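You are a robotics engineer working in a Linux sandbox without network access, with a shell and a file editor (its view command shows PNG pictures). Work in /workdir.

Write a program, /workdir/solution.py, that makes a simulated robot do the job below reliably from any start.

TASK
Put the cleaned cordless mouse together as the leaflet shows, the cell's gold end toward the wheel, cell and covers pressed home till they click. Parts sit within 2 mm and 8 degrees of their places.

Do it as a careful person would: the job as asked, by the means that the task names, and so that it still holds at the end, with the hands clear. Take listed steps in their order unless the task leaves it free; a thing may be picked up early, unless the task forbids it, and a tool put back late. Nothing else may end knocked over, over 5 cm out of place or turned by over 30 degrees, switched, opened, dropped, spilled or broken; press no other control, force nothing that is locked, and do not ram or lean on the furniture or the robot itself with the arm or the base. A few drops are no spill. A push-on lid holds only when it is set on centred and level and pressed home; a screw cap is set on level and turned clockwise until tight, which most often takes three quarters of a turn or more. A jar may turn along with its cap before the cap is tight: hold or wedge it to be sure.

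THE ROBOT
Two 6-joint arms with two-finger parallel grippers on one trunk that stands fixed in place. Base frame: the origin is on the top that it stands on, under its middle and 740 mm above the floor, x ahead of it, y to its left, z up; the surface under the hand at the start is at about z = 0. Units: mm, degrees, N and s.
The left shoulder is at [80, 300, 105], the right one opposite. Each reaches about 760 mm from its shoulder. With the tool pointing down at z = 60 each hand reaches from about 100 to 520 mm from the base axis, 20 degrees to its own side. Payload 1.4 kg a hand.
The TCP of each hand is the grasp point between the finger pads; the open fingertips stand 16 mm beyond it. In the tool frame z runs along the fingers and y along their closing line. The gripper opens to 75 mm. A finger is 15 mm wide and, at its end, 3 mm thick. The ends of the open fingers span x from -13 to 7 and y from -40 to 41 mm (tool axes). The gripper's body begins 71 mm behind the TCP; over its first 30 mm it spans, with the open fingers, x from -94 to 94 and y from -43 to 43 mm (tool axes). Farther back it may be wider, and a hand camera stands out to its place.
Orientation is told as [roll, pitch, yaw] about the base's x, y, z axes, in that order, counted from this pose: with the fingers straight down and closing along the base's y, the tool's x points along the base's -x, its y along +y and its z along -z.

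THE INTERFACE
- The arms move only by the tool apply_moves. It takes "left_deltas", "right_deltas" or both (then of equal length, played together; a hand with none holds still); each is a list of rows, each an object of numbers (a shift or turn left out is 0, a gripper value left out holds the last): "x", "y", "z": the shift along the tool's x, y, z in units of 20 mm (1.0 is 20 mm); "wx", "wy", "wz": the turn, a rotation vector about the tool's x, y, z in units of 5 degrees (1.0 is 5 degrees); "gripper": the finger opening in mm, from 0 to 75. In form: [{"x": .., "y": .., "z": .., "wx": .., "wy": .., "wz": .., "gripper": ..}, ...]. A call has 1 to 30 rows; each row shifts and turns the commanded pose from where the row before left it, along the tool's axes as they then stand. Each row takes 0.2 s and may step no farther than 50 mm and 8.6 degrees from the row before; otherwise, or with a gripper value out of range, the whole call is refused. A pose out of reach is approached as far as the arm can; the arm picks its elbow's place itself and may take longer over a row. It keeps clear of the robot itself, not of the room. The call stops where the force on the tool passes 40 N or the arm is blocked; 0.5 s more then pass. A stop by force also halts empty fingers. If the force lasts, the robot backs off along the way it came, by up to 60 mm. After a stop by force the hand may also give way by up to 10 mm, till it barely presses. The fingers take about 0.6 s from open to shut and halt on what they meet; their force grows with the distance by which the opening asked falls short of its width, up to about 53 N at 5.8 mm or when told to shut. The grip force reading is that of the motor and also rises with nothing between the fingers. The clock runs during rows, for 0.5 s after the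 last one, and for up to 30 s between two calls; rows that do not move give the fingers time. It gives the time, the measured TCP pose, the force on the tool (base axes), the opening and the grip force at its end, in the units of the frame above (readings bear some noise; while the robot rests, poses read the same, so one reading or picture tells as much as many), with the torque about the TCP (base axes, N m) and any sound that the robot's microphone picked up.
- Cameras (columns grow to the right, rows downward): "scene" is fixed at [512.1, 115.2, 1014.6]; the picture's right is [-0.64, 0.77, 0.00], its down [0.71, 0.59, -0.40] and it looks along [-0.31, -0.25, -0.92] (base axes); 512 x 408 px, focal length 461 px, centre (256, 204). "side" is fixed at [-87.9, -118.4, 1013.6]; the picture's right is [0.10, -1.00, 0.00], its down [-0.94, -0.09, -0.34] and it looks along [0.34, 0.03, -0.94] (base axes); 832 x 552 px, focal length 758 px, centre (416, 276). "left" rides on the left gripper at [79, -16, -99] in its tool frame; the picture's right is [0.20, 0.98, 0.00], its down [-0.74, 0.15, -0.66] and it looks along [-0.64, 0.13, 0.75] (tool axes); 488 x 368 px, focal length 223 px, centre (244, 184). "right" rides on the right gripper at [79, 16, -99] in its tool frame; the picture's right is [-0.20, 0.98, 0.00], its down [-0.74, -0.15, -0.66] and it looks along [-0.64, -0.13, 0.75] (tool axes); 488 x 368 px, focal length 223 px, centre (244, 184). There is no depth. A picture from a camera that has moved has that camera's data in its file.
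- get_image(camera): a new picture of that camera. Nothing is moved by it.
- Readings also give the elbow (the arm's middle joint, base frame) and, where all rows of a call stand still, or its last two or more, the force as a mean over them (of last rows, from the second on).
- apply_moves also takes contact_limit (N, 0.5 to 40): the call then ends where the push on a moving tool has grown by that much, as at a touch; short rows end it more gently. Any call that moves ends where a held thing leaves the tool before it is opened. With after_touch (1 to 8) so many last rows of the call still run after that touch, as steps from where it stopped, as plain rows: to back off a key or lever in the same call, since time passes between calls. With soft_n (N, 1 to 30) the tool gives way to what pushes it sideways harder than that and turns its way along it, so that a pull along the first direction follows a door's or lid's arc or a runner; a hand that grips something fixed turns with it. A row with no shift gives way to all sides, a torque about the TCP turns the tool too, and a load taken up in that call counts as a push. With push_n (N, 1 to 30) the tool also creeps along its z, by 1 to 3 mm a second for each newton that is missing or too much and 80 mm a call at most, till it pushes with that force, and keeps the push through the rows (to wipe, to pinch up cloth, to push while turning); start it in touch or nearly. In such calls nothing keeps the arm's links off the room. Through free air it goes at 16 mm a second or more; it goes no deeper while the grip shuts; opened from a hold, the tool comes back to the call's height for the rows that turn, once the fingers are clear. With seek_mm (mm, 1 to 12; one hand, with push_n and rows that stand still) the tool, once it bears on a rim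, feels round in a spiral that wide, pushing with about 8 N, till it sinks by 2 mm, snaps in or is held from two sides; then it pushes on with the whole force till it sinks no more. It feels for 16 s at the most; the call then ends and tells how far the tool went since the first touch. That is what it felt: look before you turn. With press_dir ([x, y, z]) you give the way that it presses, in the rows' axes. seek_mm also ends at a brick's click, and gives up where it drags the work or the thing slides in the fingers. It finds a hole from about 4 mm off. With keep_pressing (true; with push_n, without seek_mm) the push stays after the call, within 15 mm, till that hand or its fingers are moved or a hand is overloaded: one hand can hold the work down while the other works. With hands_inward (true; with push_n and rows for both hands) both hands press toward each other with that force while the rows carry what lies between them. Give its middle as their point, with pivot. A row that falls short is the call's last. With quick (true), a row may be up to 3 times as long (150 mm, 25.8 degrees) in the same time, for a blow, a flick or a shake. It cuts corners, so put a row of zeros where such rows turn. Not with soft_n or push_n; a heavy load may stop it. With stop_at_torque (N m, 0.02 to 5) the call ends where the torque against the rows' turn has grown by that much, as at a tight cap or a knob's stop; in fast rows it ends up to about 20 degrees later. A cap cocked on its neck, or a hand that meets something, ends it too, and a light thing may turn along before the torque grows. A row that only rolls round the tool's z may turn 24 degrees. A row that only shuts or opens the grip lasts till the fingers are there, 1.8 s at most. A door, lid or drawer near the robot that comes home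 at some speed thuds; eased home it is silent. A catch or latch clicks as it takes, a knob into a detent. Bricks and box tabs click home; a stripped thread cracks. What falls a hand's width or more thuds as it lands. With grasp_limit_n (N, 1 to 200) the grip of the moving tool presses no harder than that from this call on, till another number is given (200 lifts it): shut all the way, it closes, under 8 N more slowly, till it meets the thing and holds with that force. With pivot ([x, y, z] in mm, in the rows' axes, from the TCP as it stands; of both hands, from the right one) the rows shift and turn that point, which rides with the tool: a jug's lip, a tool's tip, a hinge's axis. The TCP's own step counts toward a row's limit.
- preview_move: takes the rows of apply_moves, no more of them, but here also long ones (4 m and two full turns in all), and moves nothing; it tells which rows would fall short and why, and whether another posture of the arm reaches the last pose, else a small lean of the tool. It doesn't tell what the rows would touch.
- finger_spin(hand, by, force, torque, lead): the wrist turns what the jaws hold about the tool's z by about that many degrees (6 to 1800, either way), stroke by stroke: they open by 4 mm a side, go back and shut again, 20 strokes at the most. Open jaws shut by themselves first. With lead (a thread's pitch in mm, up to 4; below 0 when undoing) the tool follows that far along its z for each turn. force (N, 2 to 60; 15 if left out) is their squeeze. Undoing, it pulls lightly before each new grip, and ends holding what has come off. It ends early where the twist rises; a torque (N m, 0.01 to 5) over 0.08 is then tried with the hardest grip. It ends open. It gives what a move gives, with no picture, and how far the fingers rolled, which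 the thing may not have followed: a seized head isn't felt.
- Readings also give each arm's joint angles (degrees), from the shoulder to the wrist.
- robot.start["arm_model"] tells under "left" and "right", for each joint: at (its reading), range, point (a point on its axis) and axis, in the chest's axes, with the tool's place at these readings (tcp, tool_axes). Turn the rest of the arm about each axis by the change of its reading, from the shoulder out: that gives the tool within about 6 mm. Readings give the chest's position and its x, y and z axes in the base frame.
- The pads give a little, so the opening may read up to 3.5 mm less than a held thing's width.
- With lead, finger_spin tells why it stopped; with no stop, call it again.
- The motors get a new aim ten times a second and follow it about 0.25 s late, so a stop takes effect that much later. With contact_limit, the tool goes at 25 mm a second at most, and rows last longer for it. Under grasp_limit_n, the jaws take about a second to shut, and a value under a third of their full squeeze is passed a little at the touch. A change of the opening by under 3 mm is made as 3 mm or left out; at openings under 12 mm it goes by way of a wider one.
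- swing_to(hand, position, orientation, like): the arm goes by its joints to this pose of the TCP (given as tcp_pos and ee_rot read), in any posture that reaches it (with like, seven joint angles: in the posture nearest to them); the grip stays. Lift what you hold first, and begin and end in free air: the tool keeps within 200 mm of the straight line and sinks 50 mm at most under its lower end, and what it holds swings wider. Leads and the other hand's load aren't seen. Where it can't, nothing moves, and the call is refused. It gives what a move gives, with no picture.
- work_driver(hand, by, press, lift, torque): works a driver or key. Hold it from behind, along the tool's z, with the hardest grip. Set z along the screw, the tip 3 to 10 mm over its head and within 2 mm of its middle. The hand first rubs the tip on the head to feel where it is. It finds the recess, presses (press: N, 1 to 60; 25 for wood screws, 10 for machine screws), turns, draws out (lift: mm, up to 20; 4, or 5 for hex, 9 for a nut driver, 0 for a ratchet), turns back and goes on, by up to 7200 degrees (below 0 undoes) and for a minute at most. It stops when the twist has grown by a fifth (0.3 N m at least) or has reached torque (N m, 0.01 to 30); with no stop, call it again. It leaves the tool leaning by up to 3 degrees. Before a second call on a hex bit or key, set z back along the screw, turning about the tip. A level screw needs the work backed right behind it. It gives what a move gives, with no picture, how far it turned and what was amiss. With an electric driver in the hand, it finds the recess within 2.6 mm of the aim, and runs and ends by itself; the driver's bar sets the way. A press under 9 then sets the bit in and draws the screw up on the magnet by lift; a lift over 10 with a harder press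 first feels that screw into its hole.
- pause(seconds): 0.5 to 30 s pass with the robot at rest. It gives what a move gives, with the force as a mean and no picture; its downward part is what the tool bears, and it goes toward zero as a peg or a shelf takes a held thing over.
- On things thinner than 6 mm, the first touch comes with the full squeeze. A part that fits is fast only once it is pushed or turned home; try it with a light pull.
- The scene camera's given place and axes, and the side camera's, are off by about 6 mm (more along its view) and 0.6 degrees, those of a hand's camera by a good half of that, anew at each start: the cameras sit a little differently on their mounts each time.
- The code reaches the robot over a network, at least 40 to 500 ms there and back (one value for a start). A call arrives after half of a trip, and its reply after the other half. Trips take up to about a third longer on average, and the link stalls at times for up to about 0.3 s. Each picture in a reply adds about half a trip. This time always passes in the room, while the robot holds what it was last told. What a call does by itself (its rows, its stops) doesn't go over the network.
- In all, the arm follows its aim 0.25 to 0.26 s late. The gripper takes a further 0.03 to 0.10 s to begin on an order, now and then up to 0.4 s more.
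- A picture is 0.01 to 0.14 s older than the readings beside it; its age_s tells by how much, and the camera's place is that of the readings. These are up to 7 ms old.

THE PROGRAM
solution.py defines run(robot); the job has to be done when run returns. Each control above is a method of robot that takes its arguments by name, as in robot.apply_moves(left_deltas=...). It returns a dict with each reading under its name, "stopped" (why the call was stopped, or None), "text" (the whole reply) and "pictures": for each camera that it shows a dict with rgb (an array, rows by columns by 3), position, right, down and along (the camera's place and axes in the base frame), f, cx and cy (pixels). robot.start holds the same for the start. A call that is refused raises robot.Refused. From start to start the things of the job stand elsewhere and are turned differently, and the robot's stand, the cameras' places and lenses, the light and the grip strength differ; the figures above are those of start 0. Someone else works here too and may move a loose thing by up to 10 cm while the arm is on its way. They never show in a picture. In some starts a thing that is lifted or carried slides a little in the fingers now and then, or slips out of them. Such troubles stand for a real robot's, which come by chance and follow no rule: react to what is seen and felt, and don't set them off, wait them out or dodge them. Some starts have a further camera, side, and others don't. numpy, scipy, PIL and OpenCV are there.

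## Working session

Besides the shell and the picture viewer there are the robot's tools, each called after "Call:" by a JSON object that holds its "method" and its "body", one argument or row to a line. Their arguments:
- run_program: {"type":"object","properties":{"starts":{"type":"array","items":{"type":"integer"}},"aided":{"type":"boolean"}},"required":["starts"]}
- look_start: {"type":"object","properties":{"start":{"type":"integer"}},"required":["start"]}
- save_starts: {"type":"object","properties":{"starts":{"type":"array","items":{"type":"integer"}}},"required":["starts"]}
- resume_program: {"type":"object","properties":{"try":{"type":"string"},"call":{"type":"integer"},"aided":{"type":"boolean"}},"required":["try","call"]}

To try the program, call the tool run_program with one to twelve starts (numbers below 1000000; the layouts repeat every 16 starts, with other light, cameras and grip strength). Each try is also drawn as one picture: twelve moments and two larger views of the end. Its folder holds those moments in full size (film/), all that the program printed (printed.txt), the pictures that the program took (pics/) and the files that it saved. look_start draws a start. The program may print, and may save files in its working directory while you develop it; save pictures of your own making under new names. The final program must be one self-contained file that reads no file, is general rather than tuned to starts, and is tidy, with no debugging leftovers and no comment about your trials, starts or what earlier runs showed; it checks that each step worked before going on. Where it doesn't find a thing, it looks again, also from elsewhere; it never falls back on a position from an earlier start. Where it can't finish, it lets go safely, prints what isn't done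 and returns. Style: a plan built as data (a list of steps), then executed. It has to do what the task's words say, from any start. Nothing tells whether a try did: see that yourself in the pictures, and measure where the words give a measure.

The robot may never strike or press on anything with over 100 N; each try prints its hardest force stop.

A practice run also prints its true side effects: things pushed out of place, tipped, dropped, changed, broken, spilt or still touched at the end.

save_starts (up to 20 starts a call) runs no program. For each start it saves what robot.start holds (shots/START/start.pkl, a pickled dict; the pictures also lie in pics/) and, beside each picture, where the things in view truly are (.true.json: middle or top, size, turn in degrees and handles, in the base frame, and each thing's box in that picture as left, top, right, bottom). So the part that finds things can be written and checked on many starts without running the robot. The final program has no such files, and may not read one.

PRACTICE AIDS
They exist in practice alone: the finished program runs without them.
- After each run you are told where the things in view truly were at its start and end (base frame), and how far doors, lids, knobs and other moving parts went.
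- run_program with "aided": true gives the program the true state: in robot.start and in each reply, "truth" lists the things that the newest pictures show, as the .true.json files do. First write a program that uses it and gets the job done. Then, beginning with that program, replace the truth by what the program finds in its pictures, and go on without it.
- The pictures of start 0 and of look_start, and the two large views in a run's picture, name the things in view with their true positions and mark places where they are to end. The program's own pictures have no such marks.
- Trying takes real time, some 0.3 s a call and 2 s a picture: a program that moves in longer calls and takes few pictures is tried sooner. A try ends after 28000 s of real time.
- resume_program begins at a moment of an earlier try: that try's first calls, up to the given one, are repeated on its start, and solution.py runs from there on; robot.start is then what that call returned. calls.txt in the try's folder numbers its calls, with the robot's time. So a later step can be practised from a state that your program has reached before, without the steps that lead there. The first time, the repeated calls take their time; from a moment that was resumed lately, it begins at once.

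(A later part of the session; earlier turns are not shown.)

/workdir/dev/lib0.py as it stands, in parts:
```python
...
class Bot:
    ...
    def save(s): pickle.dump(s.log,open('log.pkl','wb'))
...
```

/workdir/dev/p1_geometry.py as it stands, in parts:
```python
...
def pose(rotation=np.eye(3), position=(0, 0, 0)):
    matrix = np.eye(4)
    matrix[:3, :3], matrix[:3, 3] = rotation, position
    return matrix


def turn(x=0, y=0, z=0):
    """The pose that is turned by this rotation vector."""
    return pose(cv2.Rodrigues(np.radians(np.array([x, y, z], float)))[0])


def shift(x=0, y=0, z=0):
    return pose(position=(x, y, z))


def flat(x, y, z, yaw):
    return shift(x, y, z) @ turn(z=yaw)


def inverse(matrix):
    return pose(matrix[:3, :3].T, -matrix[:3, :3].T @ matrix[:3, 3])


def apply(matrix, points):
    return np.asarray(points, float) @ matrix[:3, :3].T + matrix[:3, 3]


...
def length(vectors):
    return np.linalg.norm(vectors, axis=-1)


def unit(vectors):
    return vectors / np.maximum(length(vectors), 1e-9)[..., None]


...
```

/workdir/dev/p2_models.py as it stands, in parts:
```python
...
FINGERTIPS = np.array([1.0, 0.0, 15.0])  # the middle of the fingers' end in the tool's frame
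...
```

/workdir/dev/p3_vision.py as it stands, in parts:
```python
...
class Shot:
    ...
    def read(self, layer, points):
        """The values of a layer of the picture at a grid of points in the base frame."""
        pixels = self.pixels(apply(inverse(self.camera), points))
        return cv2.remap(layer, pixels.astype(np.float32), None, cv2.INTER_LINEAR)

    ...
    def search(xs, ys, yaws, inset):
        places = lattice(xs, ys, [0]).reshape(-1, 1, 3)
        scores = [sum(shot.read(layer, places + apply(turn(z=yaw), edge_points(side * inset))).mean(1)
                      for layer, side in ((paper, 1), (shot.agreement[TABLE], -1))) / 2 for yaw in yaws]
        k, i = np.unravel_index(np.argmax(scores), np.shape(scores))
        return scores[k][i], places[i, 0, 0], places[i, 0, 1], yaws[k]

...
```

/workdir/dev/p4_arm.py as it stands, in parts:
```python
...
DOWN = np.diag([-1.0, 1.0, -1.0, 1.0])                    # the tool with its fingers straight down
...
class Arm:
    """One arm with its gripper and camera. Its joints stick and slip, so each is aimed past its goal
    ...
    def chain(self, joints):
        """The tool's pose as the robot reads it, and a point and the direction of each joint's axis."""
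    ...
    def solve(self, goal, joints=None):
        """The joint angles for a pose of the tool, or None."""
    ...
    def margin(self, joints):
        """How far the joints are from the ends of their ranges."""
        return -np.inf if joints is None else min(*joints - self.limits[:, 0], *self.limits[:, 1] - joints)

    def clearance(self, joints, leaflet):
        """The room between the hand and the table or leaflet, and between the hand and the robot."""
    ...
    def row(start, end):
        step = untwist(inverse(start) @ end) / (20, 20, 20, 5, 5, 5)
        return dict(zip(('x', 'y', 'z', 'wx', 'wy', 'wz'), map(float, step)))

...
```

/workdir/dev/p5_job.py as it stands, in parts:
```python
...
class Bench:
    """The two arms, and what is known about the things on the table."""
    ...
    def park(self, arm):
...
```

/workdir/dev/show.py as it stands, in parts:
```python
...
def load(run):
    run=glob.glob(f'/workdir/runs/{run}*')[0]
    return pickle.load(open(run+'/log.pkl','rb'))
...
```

View /workdir/w/b.png

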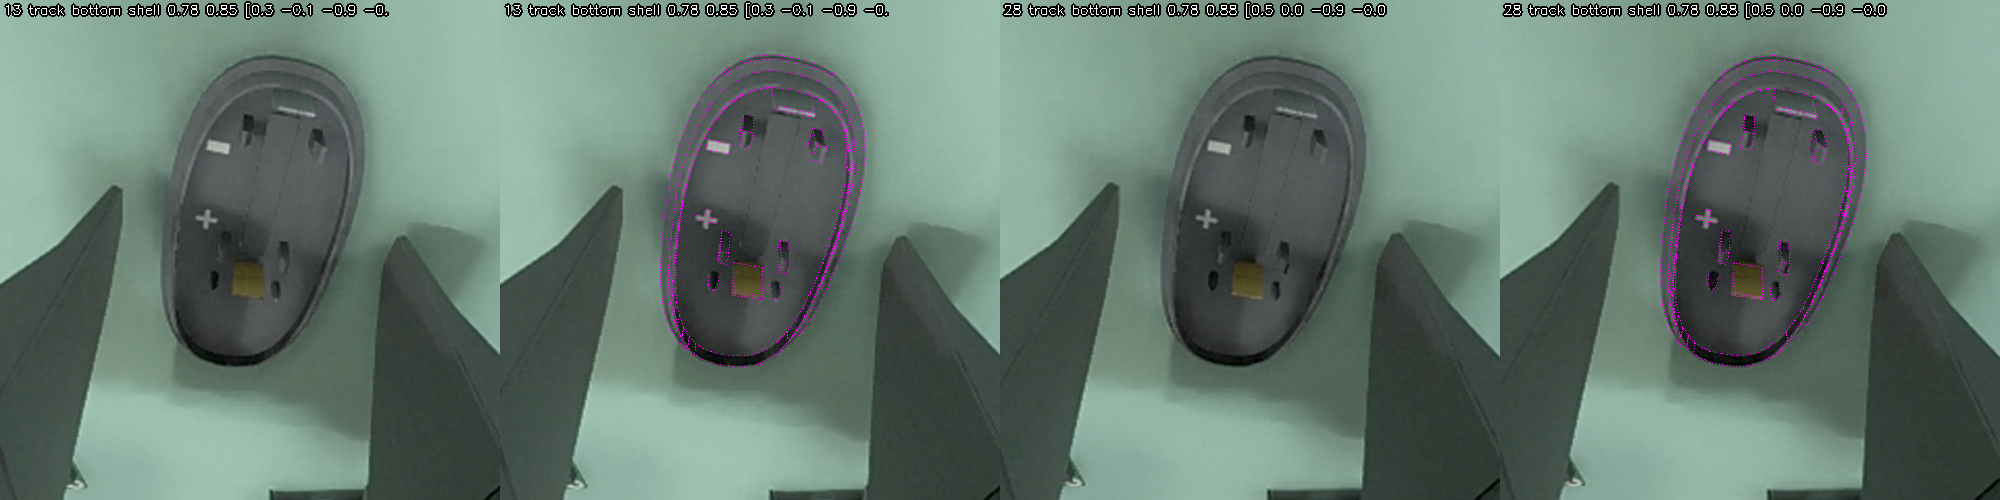

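```bash
cd /workdir/dev; export OMP_NUM_THREADS=1; cat > e7.py <<'E'
import pickle,re
def run(robot):
    rng=np.random.default_rng(int(abs(robot.start['left_tcp_pos'][0]*1000+robot.start['right_tcp_pos'][1]*77))%100000)
    arms=[Arm(robot,s) for s in('left','right')]
    b=Bench(robot)
    arm=arms[rng.integers(2)]; other=[a for a in arms if a is not arm][0]
    b.park(other)
    base=arm.points[0,:2]; data=[]
    while len(data)<900:
        pole=rng.random()<.3
        if pole:
            a=np.radians(rng.uniform(-110,110)); c=np.zeros(2); r0,r1=230,45
        else:
            a=np.radians(rng.uniform(-120,70)*arm.outward); c=base; r0,r1=210,35
        u=np.array([np.cos(a),np.sin(a)]); z=rng.choice([rng.uniform(12,35),rng.uniform(12,100)])
        t=rng.uniform(-5,50) if not pole else rng.uniform(-15,35); az=a+np.radians(rng.uniform(-80,80))
        R=turn(*(t*np.array([-np.sin(az),np.cos(az),0])))@turn(z=rng.uniform(0,360))@DOWN
        j=arm.solve(shift(*(c+u*r0),z)@R)
        if arm.margin(j)<1: continue
        line=[j]
        for r in np.linspace(r0,r1,20)[1:]:
            j=arm.solve(shift(*(c+u*r),z)@R,j)
            if arm.margin(j)<1: break
            line.append(j)
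        if len(line)<8 or arm.clearance(line[-1],None)[1]>12 or arm.clearance(line[0],None)[1]<15: continue
        path=[arm.joints+(line[0]-arm.joints)*k/10 for k in range(1,10)]+line
        poses=[arm.aim]+[arm.chain(j)[0] for j in path]
        try: text=robot.preview_move(**{arm.side+'_deltas':[arm.row(p,q) for p,q in zip(poses,poses[1:])]})['text']
        except robot.Refused as e: text='refused '+str(e)
        data.append((arm.side,pole,np.array(path),text))
    pickle.dump((robot.start['arm_model'],robot.start['chest position'],data),open('guard.pkl','wb'))
E
cat p1_geometry.py p2_models.py p3_vision.py p4_arm.py p5_job.py e7.py > ../solution.py; python3 - <<'E'
import cv2
a=cv2.imread('/workdir/runs/014_start106/film/11_303s.png') if False else None
import glob
f=sorted(glob.glob('/workdir/runs/014_start106/pics/*scene*.png'))[-1]; print(f)
im=cv2.imread(f); cv2.imwrite('/workdir/w/a.png',cv2.resize(im,None,fx=2,fy=2,interpolation=cv2.INTER_CUBIC))
E
```

```text
/workdir/runs/014_start106/pics/007_scene.png
```

Call:
{"method": "run_program", "body": {
  "starts": [4,2,3]
}}

```text
start 4: the program ran to its end; ended at 367 s after 902 calls; force stops 0; side effects: none; picture: runs/015_start4/film.png
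truly, at the start (base frame, mm): mouse bottom shell middle [232.0, -50.0, 10.0], turned 178.0 degrees; mouse board middle [167.0, 295.0, 8.0], turned 85.0 degrees; mouse wheel middle [191.0, 83.0, 12.0], turned 69.0 degrees; penlight cell middle [321.0, 42.0, 7.0], turned -95.0 degrees; button cover middle [332.0, -63.0, 14.0], turned 149.0 degrees; palm cover middle [280.0, -232.0, 15.0], turned -111.0 degrees; wheel holder middle [318.0, 205.0, 5.0], turned -90.0 degrees; cell rest middle [268.0, 280.0, 3.0], turned -90.0 degrees; leaflet middle [550.0, -4.0, 133.0], turned -98.0 degrees; scorched cell middle [279.0, 685.0, 13.0], turned -90.0 degrees; spare cell rest middle [278.0, 685.0, 3.0], turned -90.0 degrees
truly, at the end (base frame, mm): mouse bottom shell middle [232.0, -50.0, 10.0], turned 178.0 degrees; mouse board middle [167.0, 295.0, 8.0], turned 85.0 degrees; mouse wheel middle [191.0, 83.0, 12.0], turned 69.0 degrees; penlight cell middle [321.0, 42.0, 7.0], turned -95.0 degrees; button cover middle [332.0, -63.0, 14.0], turned 149.0 degrees; palm cover middle [280.0, -232.0, 15.0], turned -111.0 degrees; wheel holder middle [318.0, 205.0, 5.0], turned -90.0 degrees; cell rest middle [268.0, 280.0, 3.0], turned -90.0 degrees; leaflet middle [550.0, -4.0, 133.0], turned -98.0 degrees; scorched cell middle [279.0, 685.0, 13.0], turned -90.0 degrees; spare cell rest middle [278.0, 685.0, 3.0], turned -90.0 degrees

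start 2: the program ran to its end; ended at 125 s after 902 calls; force stops 0; side effects: none; picture: runs/015_start2/film.png
truly, at the start (base frame, mm): mouse bottom shell middle [354.0, -154.0, 10.0], turned -46.0 degrees; mouse board middle [162.0, 19.0, 8.0], turned -104.0 degrees; mouse wheel middle [189.0, 176.0, 12.0], turned 12.0 degrees; penlight cell middle [49.0, -79.0, 7.0], turned 7.0 degrees; button cover middle [314.0, -258.0, 14.0], turned -168.0 degrees; palm cover middle [171.0, -345.0, 15.0], turned -121.0 degrees; leaflet middle [567.0, -209.0, 133.0], turned -91.0 degrees; scorched cell middle [279.0, 485.0, 13.0], turned -90.0 degrees; spare cell rest middle [278.0, 485.0, 3.0], turned -90.0 degrees; cell rest middle [268.0, 80.0, 3.0], turned -90.0 degrees; wheel holder middle [318.0, 5.0, 5.0], turned -90.0 degrees; pack cover middle [278.0, 700.0, 20.0], turned -90.0 degrees; battery pack shell middle [278.0, 700.0, 16.0], turned -90.0 degrees; leaflet middle [587.0, 700.0, 133.0], turned -90.0 degrees
truly, at the end (base frame, mm): mouse bottom shell middle [354.0, -154.0, 10.0], turned -46.0 degrees; mouse board middle [162.0, 19.0, 8.0], turned -104.0 degrees; mouse wheel middle [189.0, 176.0, 12.0], turned 12.0 degrees; penlight cell middle [49.0, -79.0, 7.0], turned 7.0 degrees; button cover middle [314.0, -258.0, 14.0], turned -168.0 degrees; palm cover middle [171.0, -345.0, 15.0], turned -121.0 degrees; scorched cell middle [279.0, 485.0, 13.0], turned -90.0 degrees; spare cell rest middle [278.0, 485.0, 3.0], turned -90.0 degrees; cell rest middle [268.0, 80.0, 3.0], turned -90.0 degrees; wheel holder middle [318.0, 5.0, 5.0], turned -90.0 degrees; pack cover middle [278.0, 700.0, 20.0], turned -90.0 degrees; battery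 pack shell middle [278.0, 700.0, 16.0], turned -90.0 degrees; leaflet middle [587.0, 700.0, 133.0], turned -90.0 degrees

start 3: the program ran to its end; ended at 110 s after 902 calls; force stops 0; side effects: none; picture: runs/015_start3/film.png
truly, at the start (base frame, mm): mouse bottom shell middle [278.0, 72.0, 10.0], turned -178.0 degrees; mouse board middle [208.0, -94.0, 8.0], turned 15.0 degrees; mouse wheel middle [166.0, 41.0, 12.0], turned 65.0 degrees; penlight cell middle [383.0, 21.0, 7.0], turned -104.0 degrees; button cover middle [357.0, -104.0, 14.0], turned -161.0 degrees; palm cover middle [285.0, -233.0, 15.0], turned 48.0 degrees; wheel holder middle [318.0, 205.0, 5.0], turned -90.0 degrees; cell rest middle [268.0, 280.0, 3.0], turned -90.0 degrees; leaflet middle [596.0, 17.0, 133.0], turned -96.0 degrees; scorched cell middle [279.0, 685.0, 13.0], turned -90.0 degrees; spare cell rest middle [278.0, 685.0, 3.0], turned -90.0 degrees
truly, at the end (base frame, mm): mouse bottom shell middle [278.0, 72.0, 10.0], turned -178.0 degrees; mouse board middle [208.0, -94.0, 8.0], turned 15.0 degrees; mouse wheel middle [166.0, 41.0, 12.0], turned 65.0 degrees; penlight cell middle [383.0, 21.0, 7.0], turned -104.0 degrees; button cover middle [357.0, -104.0, 14.0], turned -161.0 degrees; palm cover middle [285.0, -233.0, 15.0], turned 48.0 degrees; scorched cell middle [279.0, 685.0, 13.0], turned -90.0 degrees; spare cell rest middle [278.0, 685.0, 3.0], turned -90.0 degrees; cell rest middle [268.0, 280.0, 3.0], turned -90.0 degrees; leaflet middle [596.0, 17.0, 133.0], turned -96.0 degrees; wheel holder middle [318.0, 205.0, 5.0], turned -90.0 degrees; pack cover middle [278.0, 900.0, 20.0], turned -90.0 degrees; battery pack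 shell middle [278.0, 900.0, 16.0], turned -90.0 degrees
```

View /workdir/w/a.png

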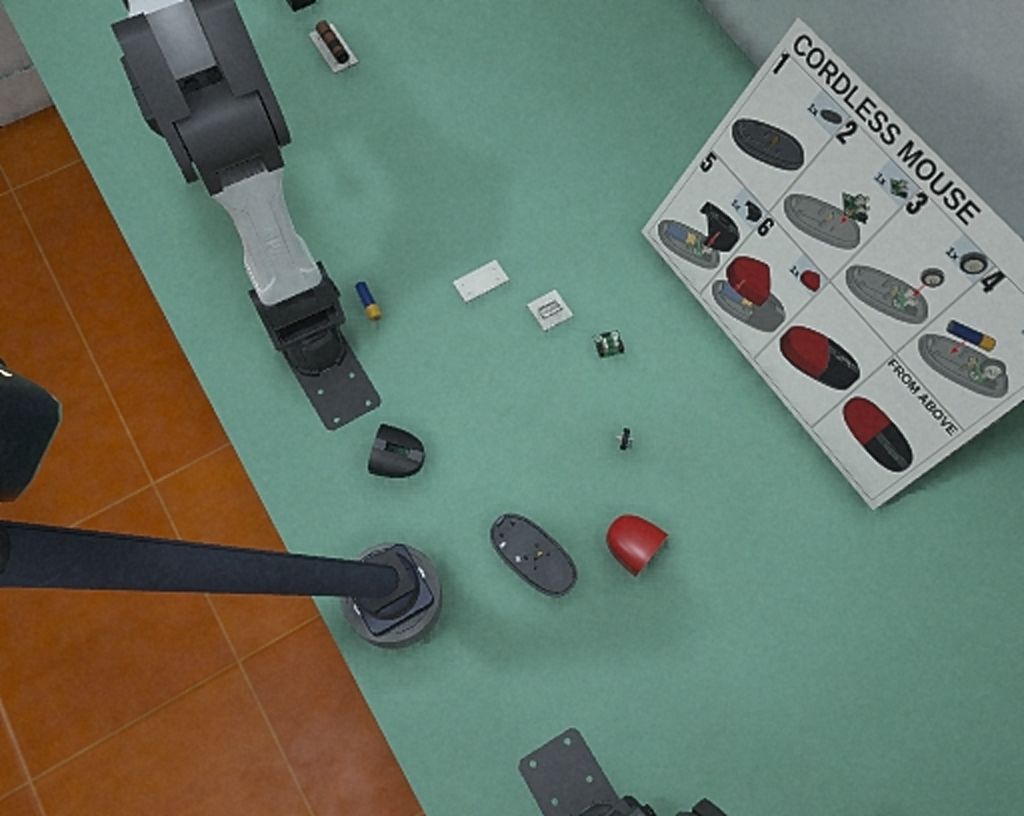

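```bash
cd /workdir/dev; export OMP_NUM_THREADS=1; cat > g_load.py <<'E'
from show import *
import re,collections
exec(open('p4_arm.py').read())
class R: pass
r=R(); r.start=pickle.load(open('/workdir/shots/4/start.pkl','rb'))
S=[]; C=collections.Counter()
for f in glob.glob('/workdir/runs/01[56]_*/guard.pkl'):
    model,chest,data=pickle.load(open(f,'rb')); r.start['arm_model']=model; r.start['chest position']=chest
    arm=Arm(r,data[0][0])
    for side,pole,path,text in data:
        m=re.search(r'\(row (\d+): ([^;]*); short by ([\d.]+) mm and ([\d.]+)',text)
        if not m: C[text[:40]]+=1; S.append((arm,pole,path[9:],len(path)-9,0,'free')); continue
        k=int(m[1])-1; C[m[2]]+=1
        if k>9: S.append((arm,pole,path[9:],k-9,float(m[3]),m[2]))
        else: C['early']+=1
if __name__=='__main__':
    print(C); print(arm.side,arm.points,arm.axes,arm.zero)
    b=[s for s in S if 'body' in s[5]]
    print(np.percentile([s[4] for s in b],[5,25,50,75,95]))
    for pole in (0,1):
        c=np.array([s[0].clearance(s[2][s[3]],None)[1]+s[4]*.8 for s in b if s[1]==pole]); print(pole,len(c),np.percentile(c,[1,5,25,50,75,95,99]))
    tool,pts,ax=arm.chain(arm.zero); print(apply(inverse(tool),pts))
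E
python3 g_load.py
```

```text
Counter({"the arm would meet the robot's body": 2661, 'early': 79, 'every row is in reach': 28, 'the arm would meet the other arm': 11})
right [[  59.9 -300.    64.1]
 [  79.9 -299.8  105. ]
 [ 194.7 -298.6  342.8]
 [ 446.3 -296.2  361.1]
 [ 484.6 -295.8  286.5]
 [ 444.5 -295.8  251.8]] [[ 0.    0.    1.  ]
 [-0.01  1.    0.  ]
 [-0.01  1.    0.  ]
 [-0.01  1.    0.  ]
 [-1.   -0.01  0.02]
 [-0.02  0.01 -1.  ]] [ 0.57 25.78 73.82 81.31 89.34  1.08]
[ 3.  5.  7.  9. 11.]
0 2164 [-37.65 -29.52  -6.92   2.68   9.13  36.27  50.67]
1 429 [-39.22 -29.34  -7.49   3.19   8.33  17.11  32.33]
[[ 337.57   -9.82   62.7 ]
 [ 318.23   -8.98   21.5 ]
 [ 207.26   -4.08 -218.07]
 [ -43.98    0.81 -240.34]
 [ -83.46    0.73 -166.36]
 [ -43.92   -0.03 -131.03]]
```

```bash
cd /workdir/dev; export OMP_NUM_THREADS=1; cat > g_fit.py <<'E'
from g_load import *
from scipy.optimize import least_squares
def frames(arm,j):
    tool,p,a=arm.chain(j)
    f1=flat(*arm.points[0,:2],0,0)@turn(z=j[0])
    up=unit(p[2]-p[1]); y=f1[:3,1]; f2=pose(np.c_[np.cross(y,up),y,up],p[1])
    M=np.diag([1,arm.outward,1,1.])
    # everything mirrored to the left arm
    return M@tool@M,np.array([M@f@M for f in (flat(*arm.points[0,:2],0,0),f1,f2,np.eye(4))])
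B=[];F=[];ispole=[]
for arm,pole,line,k,short,why in S:
    if 'body' in why:
        step=length(arm.chain(line[k])[0][:3,3]-arm.chain(line[k-1])[0][:3,3])
        if short>step+3: continue
        B.append(frames(arm,line[k]+(line[k-1]-line[k])*min(short/step,1))); ispole.append(pole)
    elif why=='free': F.append(frames(arm,line[-1]))
ispole=np.array(ispole,bool)
def rel(X): return np.array([[inverse(f)@t for f in fs] for t,fs in X])
RB,RF=rel(B),rel(F)
pickle.dump((RB,RF,ispole),open('/workdir/w/rel.pkl','wb')); print(RB.shape,RF.shape)
E
python3 g_fit.py; cat > g_fit2.py <<'E'
import numpy as np,pickle,sys
from scipy.optimize import least_squares
np.set_printoptions(precision=0,suppress=True,linewidth=200)
RB,RF,ispole=pickle.load(open('/workdir/w/rel.pkl','rb'))
H=np.array([(82,-16,-108,30),(82,10,-108,25),(50,0,-130,25),(15,0,-90,25),(15,25,-85,18),(15,-25,-85,18),(-8,50,-62,14),(-8,-50,-62,14),(-70,50,-65,14),(-70,-50,-65,14),(-80,0,-90,20),(-44,0,-125,35),(-44,0,-185,40),(-85,0,-166,35),(0,39,10,6),(0,-39,10,6),(-12,44,-20,12),(-12,-44,-20,12),(-30,-50,-45,12),(-30,50,-45,12)],float)
# frame, centre, half sizes, rounding
O=np.array([(0,0,0,0,36,100,15,3),(0,0,0,30,20,20,20,18),(1,15,0,90,25,30,25,15),(2,0,0,130,20,20,130,12),(3,0,0,0,10,10,5,40),(3,-15,0,300,15,15,300,10)],float)
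fr=O[:,0].astype(int); nh=H.size
def dist(x,Rl):
    h=x[:nh].reshape(-1,4); o=x[nh:].reshape(-1,7)
    P=(np.einsum('nfij,kj->nfki',Rl[:,:,:3,:3],h[:,:3])+Rl[:,:,None,:3,3])[:,fr]
    q=P-o[None,:,None,:3]; d=abs(q)-o[None,:,None,3:6]; dp=np.maximum(d,0); n=np.linalg.norm(dp,axis=-1)
    D=n+np.minimum(d.max(-1),0)-o[None,:,None,6]-h[:,3]
    g=np.where(n[...,None]>0,dp/np.maximum(n,1e-9)[...,None],d==d.max(-1,keepdims=True))
    return D,g,np.sign(q)
def val(x,Rl,T):
    D,g,s=dist(x,Rl); m=D.min((1,2),keepdims=True); w=np.exp(-(D-m)/T); w/=w.sum((1,2),keepdims=True)
    v=(w*D).sum((1,2)); gs=g*s*w[...,None]
    Jh=np.concatenate([np.einsum('noki,noij->nkj',gs,Rl[:,fr,:3,:3]),-w.sum(1)[...,None]],-1)
    Jo=np.concatenate([-gs.sum(2),-(g*w[...,None]).sum(2),-w.sum(2)[...,None]],-1)
    return v,np.c_[Jh.reshape(len(v),-1),Jo.reshape(len(v),-1)],w
def solve(x0,x=None,Ts=(6,4,3,2,1,.5,.2),lam=.02):
    x=x0.copy() if x is None else x
    for T in Ts:
        for it in range(12):
            v,J,w=val(x,RB,T); wt=1/(1+(v/max(3*T,3))**2)
            A=J.T@(J*wt[:,None])+(lam+3)*np.eye(len(x)); x=x-np.linalg.solve(A,J.T@(wt*v)+lam*(x-x0))
            o=x[nh:].reshape(-1,7); o[:,3:]=np.maximum(o[:,3:],0); x[3:nh:4]=np.maximum(x[3:nh:4],2)
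    v,J,w=val(x,RB,.01); return x,v,w
if __name__=='__main__':
    x,v,w=solve(np.r_[H.ravel(),O[:,1:].ravel()])
    print(np.percentile(v[~ispole],[1,5,25,50,75,95,99]),np.percentile(v[ispole],[1,5,25,50,75,95,99]))
    print(np.c_[x[:nh].reshape(-1,4),w.sum(0).T]); print(x[nh:].reshape(-1,7)); np.save('/workdir/w/x.npy',x)
E
python3 g_fit2.py
```

```text
(2589, 4, 4, 4) (28, 4, 4, 4)
[-21. -17. -10.  -5.  -2.   2.   4.] [-18. -12.  -6.  -2.   0.   5.   8.]
[[  95.  -22.  -85.    2.    6.    0.  293.   50.   26.   14.]
 [ 108.   -1. -143.    2.    0.    0.    8.   15.    0.   20.]
 [  57.  -15. -152.   13.    0.    0.    0.    9.    0.    5.]
 [  13.    2.  -72.    6.   21.    0.    2.    0.    0.    0.]
 [   4.   23.  -90.    6.    0.    0.    1.    0.    0.    0.]
 [  33.  -21.  -94.    8.    2.    0.    0.    1.    0.    0.]
 [   5.   61.  -56.    2.   76.    0.  127.   15.   13.    0.]
 [   9.  -60.  -52.    2.   89.    0.   95.   17.   25.    0.]
 [ -80.   52.  -56.   13.   84.    0.   46.    9.   11.    3.]
 [ -78.  -49.  -65.   18.   51.    0.   33.    7.   69.   20.]
 [ -85.   -4.  -96.   10.    0.    0.    0.    0.    1.    7.]
 [ -43.   -0. -125.   34.    0.    0.    0.    0.    0.    0.]
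 [ -46.    7. -184.   36.    0.    0.    0.    0.    0.    1.]
 [ -72.   14. -176.   25.    0.    0.    0.    0.    0.    3.]
 [   0.   40.    7.    5.  357.    1.   42.   14.   50.    0.]
 [   6.  -41.    9.    2.  296.   11.   34.    4.  104.    0.]
 [ -10.   29.  -17.   10.  109.    0.    0.    2.    0.    0.]
 [ -29.  -46.  -13.    2.   89.    0.   16.    1.   35.    0.]
 [ -48.  -54.  -50.    6.   41.    0.   16.    7.    9.    4.]
 [ -32.   65.  -59.    2.   24.    0.   42.    6.    0.    0.]]
[[ -7.  -1.  53.  62. 117.  31.   0.]
 [ -0. -18.  36.  19.  65.  18.  18.]
 [  1.  -1. 102.   0.   0.   6.  68.]
 [ 27.   3. 105.   0.  42. 155.   1.]
 [-25.   1.  15.   0.   0.  20.  79.]
 [-20.  -1. 300.  30.   8. 300.   0.]]
```

```bash
cd /workdir/dev; export OMP_NUM_THREADS=1; python3 - <<'E'
s=open('g_fit2.py').read()
s=s.replace("o[:,3:]=np.maximum(o[:,3:],0); x[3:nh:4]=np.maximum(x[3:nh:4],2)","o[:,3:6]=np.maximum(o[:,3:6],0)")
s=s.replace("A=J.T@(J*wt[:,None])+(lam+3)*np.eye(len(x));","J[:,nh:]*=((x[nh:].reshape(-1,7)>0)|(np.arange(7)<3)|(np.arange(7)==6)).ravel(); A=J.T@(J*wt[:,None])+(lam+3)*np.eye(len(x));")
s=s.replace("(0,0,0,0,36,100,15,3)","(0,0,0,30,36,100,30,10)")
open('g_fit2.py','w').write(s)
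E
python3 g_fit2.py
```

```text
[-9. -5. -2. -0.  1.  4.  8.] [-12.  -9.  -3.  -0.   2.   7.  12.]
[[  97.  -23.  -82.    8.    3.    5.  331.   65.   10.   29.]
 [ 107.    5. -139.    5.    0.    0.   15.   18.    0.   25.]
 [  60.  -16. -149.   19.    0.    0.    0.    7.    0.    8.]
 [  11.   -2.  -90.   21.    0.    0.    0.    0.    0.    0.]
 [   8.   24.  -86.   12.    0.    0.    3.    0.    0.    0.]
 [  17.  -37.  -96.   19.    0.    0.    9.    0.    0.    1.]
 [  -2.   57.  -57.   18.   41.    4.  264.   18.   12.    0.]
 [   2.  -53.  -56.   19.   33.    1.  195.   11.   20.    2.]
 [ -87.   64.  -55.    9.   16.    0.   52.    0.    3.    1.]
 [ -83.  -55.  -61.   19.   24.   10.   31.    5.   42.   22.]
 [ -73.   -3.  -51.   17.    1.    0.    0.    0.   18.    7.]
 [ -44.   -0. -125.   35.    0.    0.    0.    0.    0.    0.]
 [ -45.    3. -184.   38.    0.    0.    0.    0.    0.    0.]
 [ -70.   12. -159.   37.    0.    0.    0.    0.    0.    7.]
 [   2.   40.    0.   14.  264.   13.   90.    3.   49.    0.]
 [   3.  -40.    4.   12.  207.    7.   50.    0.  100.    0.]
 [ -32.   40.  -28.   20.   61.    0.   25.    1.    2.    0.]
 [ -21.  -32.  -21.   25.   84.    4.   15.    0.   34.    1.]
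 [ -47.  -36.  -65.   39.   31.    3.   64.    9.   17.   10.]
 [ -56.   52.  -63.   23.   10.    0.   60.    6.    0.    0.]]
[[-23.  -2.  45.  31.  76.   0.  29.]
 [ -2. -15.  59.  25.  31.  45.   8.]
 [  1.  -0. 102.   0.   0.   6.  58.]
 [ 24.  -0. 114.   0.  32. 146.  -4.]
 [ -7.   0.  17.   3.   0.  22.  50.]
 [-20.   4. 300.  32.  17. 300. -11.]]
```

```bash
cd /workdir/dev; export OMP_NUM_THREADS=1; cat > g_scan.py <<'E'
from g_load import *
import g_fit2 as G
x0=np.load('/workdir/w/x.npy')
def frames(arm,j):
    tool,p,a=arm.chain(j)
    f1=flat(*arm.points[0,:2],0,0)@turn(z=j[0])
    up=unit(p[2]-p[1]); y=f1[:3,1]; f2=pose(np.c_[np.cross(y,up),y,up],p[1])
    M=np.diag([1,arm.outward,1,1.])
    return np.array([[inverse(M@f@M)@M@tool@M for f in (flat(*arm.points[0,:2],0,0),f1,f2,np.eye(4))]])
def own(arm,j,op):
    x=x0.copy(); h=x[:G.nh].reshape(-1,4); h[14:18,1]-=np.sign(h[14:18,1])*(75-op)/2
    D=G.dist(x,frames(arm,j))[0][0]; return D.min(),np.unravel_index(D.argmin(),D.shape)
arms={s:Arm(r,s) for s in('left','right')}
def scan(name,side,x,y,z,yaw,op,offs=(0,20,-20,45,-45,70,-70,90),rolls=(0,)):
    arm=arms[side]; print(name)
    for off in offs:
      for roll in rolls:
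        best=[]
        for sd in (1,-1):
            row=[]
            for pitch in (-40,-30,-20,-10,0,10,20,30,35,40):
                t=flat(x,y,z,yaw+off-90*sd)@turn(x=roll*sd)@DOWN@turn(y=pitch)@shift(*-FINGERTIPS); j=arm.solve(t)
                if arm.margin(j)>1:
                    c,w=own(arm,j,op); row.append((round(c),sd,pitch,round(arm.margin(j)),int(w[0]),int(w[1])))
            best+=sorted(row)[::-1][:2]
        print('  off',off,'roll',roll,sorted(best)[::-1][:3])
if __name__=='__main__':
    scan('L10 cell','left',139,321,4,174,30,(0,20,-20,45,-45)); scan('L10 cell ends','left',139,321,4,174,62,(90,70,110))
    scan('L12 cell','left',162,260,4,-97,30,(0,20,-20)); scan('L12 cell ends','left',162,260,4,-97,62,(90,))
    scan('L4 board','left',167,295,11,85,30,(0,20,-20,90))
    scan('L11 board','right',120,-230,11,-122,30,(0,20,-20,90))
    scan('96 board','right',124,-252,11,-108,30,(0,20,-20,90))
    scan('L2 cell','right',49,-79,4,7,30,(0,20,-20)); scan('L2 cell','left',49,-79,4,7,30,(0,20,-20)); scan('L2 cell ends','right',49,-79,4,7,62,(90,))
    scan('L2 palm','right',171+13,-345-8,7,-121,70,(0,20,-20)); scan('L11 palm','right',167+10,-375-11,7,-140,70,(0,20,-20))
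E
python3 g_scan.py
```

```text
L10 cell
  off 0 roll 0 [(-16, 1, 20, 26, 0, 6), (-20, 1, 30, 25, 0, 6), (-40, -1, 40, 22, 0, 18)]
  off 20 roll 0 [(-15, -1, 40, 25, 0, 7), (-18, -1, 35, 26, 2, 7), (-30, 1, 35, 26, 0, 6)]
  off -20 roll 0 [(-1, 1, 40, 21, 0, 6), (-3, 1, 35, 23, 0, 6), (-55, -1, 20, 14, 1, 18)]
  off 45 roll 0 [(-1, -1, 40, 23, 2, 0), (-5, -1, 35, 24, 2, 0), (-35, 1, 40, 21, 0, 19)]
  off -45 roll 0 [(24, 1, 40, 19, 2, 0), (13, 1, 35, 21, 3, 1), (-62, -1, 40, 10, 1, 18)]
L10 cell ends
  off 90 roll 0 [(3, -1, 40, 19, 3, 0), (-4, -1, 35, 21, 2, 0), (-53, 1, 10, 4, 2, 11)]
  off 70 roll 0 [(1, -1, 40, 20, 3, 0), (-8, -1, 35, 22, 2, 0), (-42, 1, 20, 13, 0, 10)]
  off 110 roll 0 [(13, -1, 40, 18, 3, 0), (3, -1, 35, 20, 2, 0), (-58, 1, 40, 6, 0, 18)]
L12 cell
  off 0 roll 0 [(34, -1, 40, 16, 3, 1), (26, -1, 35, 19, 3, 1), (-58, 1, 40, 4, 2, 11)]
  off 20 roll 0 [(33, -1, 40, 18, 3, 1), (28, -1, 35, 20, 3, 1), (-50, 1, 20, 12, 2, 18)]
  off -20 roll 0 [(32, -1, 40, 16, 3, 0), (23, -1, 35, 19, 3, 0), (-69, 1, 40, 3, 2, 11)]
L12 cell ends
  off 90 roll 0 [(-6, 1, 30, 27, 0, 18), (-7, 1, 35, 25, 0, 7), (-10, -1, 40, 26, 2, 6)]
L4 board
  off 0 roll 0 [(22, 1, 40, 15, 3, 0), (17, 1, 35, 17, 3, 0)]
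  off 20 roll 0 [(35, 1, 40, 15, 3, 1), (31, 1, 35, 17, 3, 1), (-56, -1, 20, 6, 2, 18)]
  off -20 roll 0 [(15, 1, 40, 15, 3, 0), (12, 1, 35, 18, 3, 0), (-47, -1, 20, 9, 2, 11)]
  off 90 roll 0 [(3, 1, 40, 24, 0, 6), (-1, 1, 35, 25, 2, 6), (-11, -1, 40, 25, 0, 18)]
L11 board
  off 0 roll 0 [(1, -1, 40, 23, 2, 6), (-4, -1, 35, 24, 2, 6), (-34, 1, 0, 20, 2, 7)]
  off 20 roll 0 [(18, -1, 40, 20, 0, 14), (17, -1, 35, 22, 0, 14), (-44, 1, 20, 18, 1, 18)]
  off -20 roll 0 [(-21, -1, 40, 25, 2, 6), (-26, -1, 35, 25, 2, 6), (-28, 1, 10, 25, 1, 7)]
  off 90 roll 0 [(5, -1, 40, 16, 0, 15), (5, -1, 35, 18, 0, 15), (-57, 1, 40, 7, 2, 11)]
96 board
  off 0 roll 0 [(12, -1, 40, 20, 3, 1), (12, -1, 30, 22, 2, 6), (-57, 1, 30, 17, 0, 18)]
  off 20 roll 0 [(16, -1, 40, 18, 3, 1), (11, -1, 35, 20, 3, 1), (-58, 1, 30, 13, 1, 18)]
  off -20 roll 0 [(2, -1, 40, 22, 2, 6), (-3, -1, 35, 23, 2, 6), (-47, 1, 20, 21, 2, 7)]
  off 90 roll 0 [(-8, -1, 40, 18, 0, 7), (-9, -1, 35, 20, 0, 7), (-46, 1, 20, 10, 2, 19)]
L2 cell
  off 0 roll 0 [(-13, -1, -20, 32, 0, 0), (-15, -1, -10, 41, 4, 18)]
  off 20 roll 0 [(1, -1, -40, 16, 0, 0), (-4, -1, -20, 32, 0, 0)]
  off -20 roll 0 [(-12, -1, -20, 32, 5, 9), (-15, -1, -30, 23, 0, 0)]
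L2 cell
  off 0 roll 0 [(9, 1, 10, 9, 5, 0), (7, 1, 0, 25, 5, 0)]
  off 20 roll 0 [(10, 1, 10, 12, 5, 0), (-7, 1, 0, 26, 5, 0)]
  off -20 roll 0 [(17, 1, 10, 10, 4, 7), (6, 1, 0, 25, 4, 7)]
L2 cell ends
  off 90 roll 0 [(8, 1, 40, 27, 4, 15), (7, 1, 35, 29, 4, 15), (-5, -1, -30, 8, 4, 16)]
L2 palm
  off 0 roll 0 [(46, -1, 40, 13, 3, 0), (43, -1, 35, 16, 3, 0), (-63, 1, 30, 6, 2, 11)]
  off 20 roll 0 [(43, -1, 40, 13, 3, 0), (39, -1, 35, 16, 3, 0), (-62, 1, 40, 1, 2, 11)]
  off -20 roll 0 [(49, -1, 40, 14, 3, 1), (45, -1, 35, 17, 3, 1), (-34, 1, 40, 6, 0, 18)]
L11 palm
  off 0 roll 0 [(54, -1, 40, 12, 3, 0), (52, -1, 35, 15, 3, 1), (-47, 1, 30, 6, 2, 11)]
  off 20 roll 0 [(51, -1, 40, 12, 3, 0), (48, -1, 35, 15, 3, 0), (-81, 1, 35, 3, 2, 13)]
  off -20 roll 0 [(45, -1, 40, 14, 0, 14), (44, -1, 35, 17, 0, 14), (-23, 1, 40, 8, 1, 9)]
```

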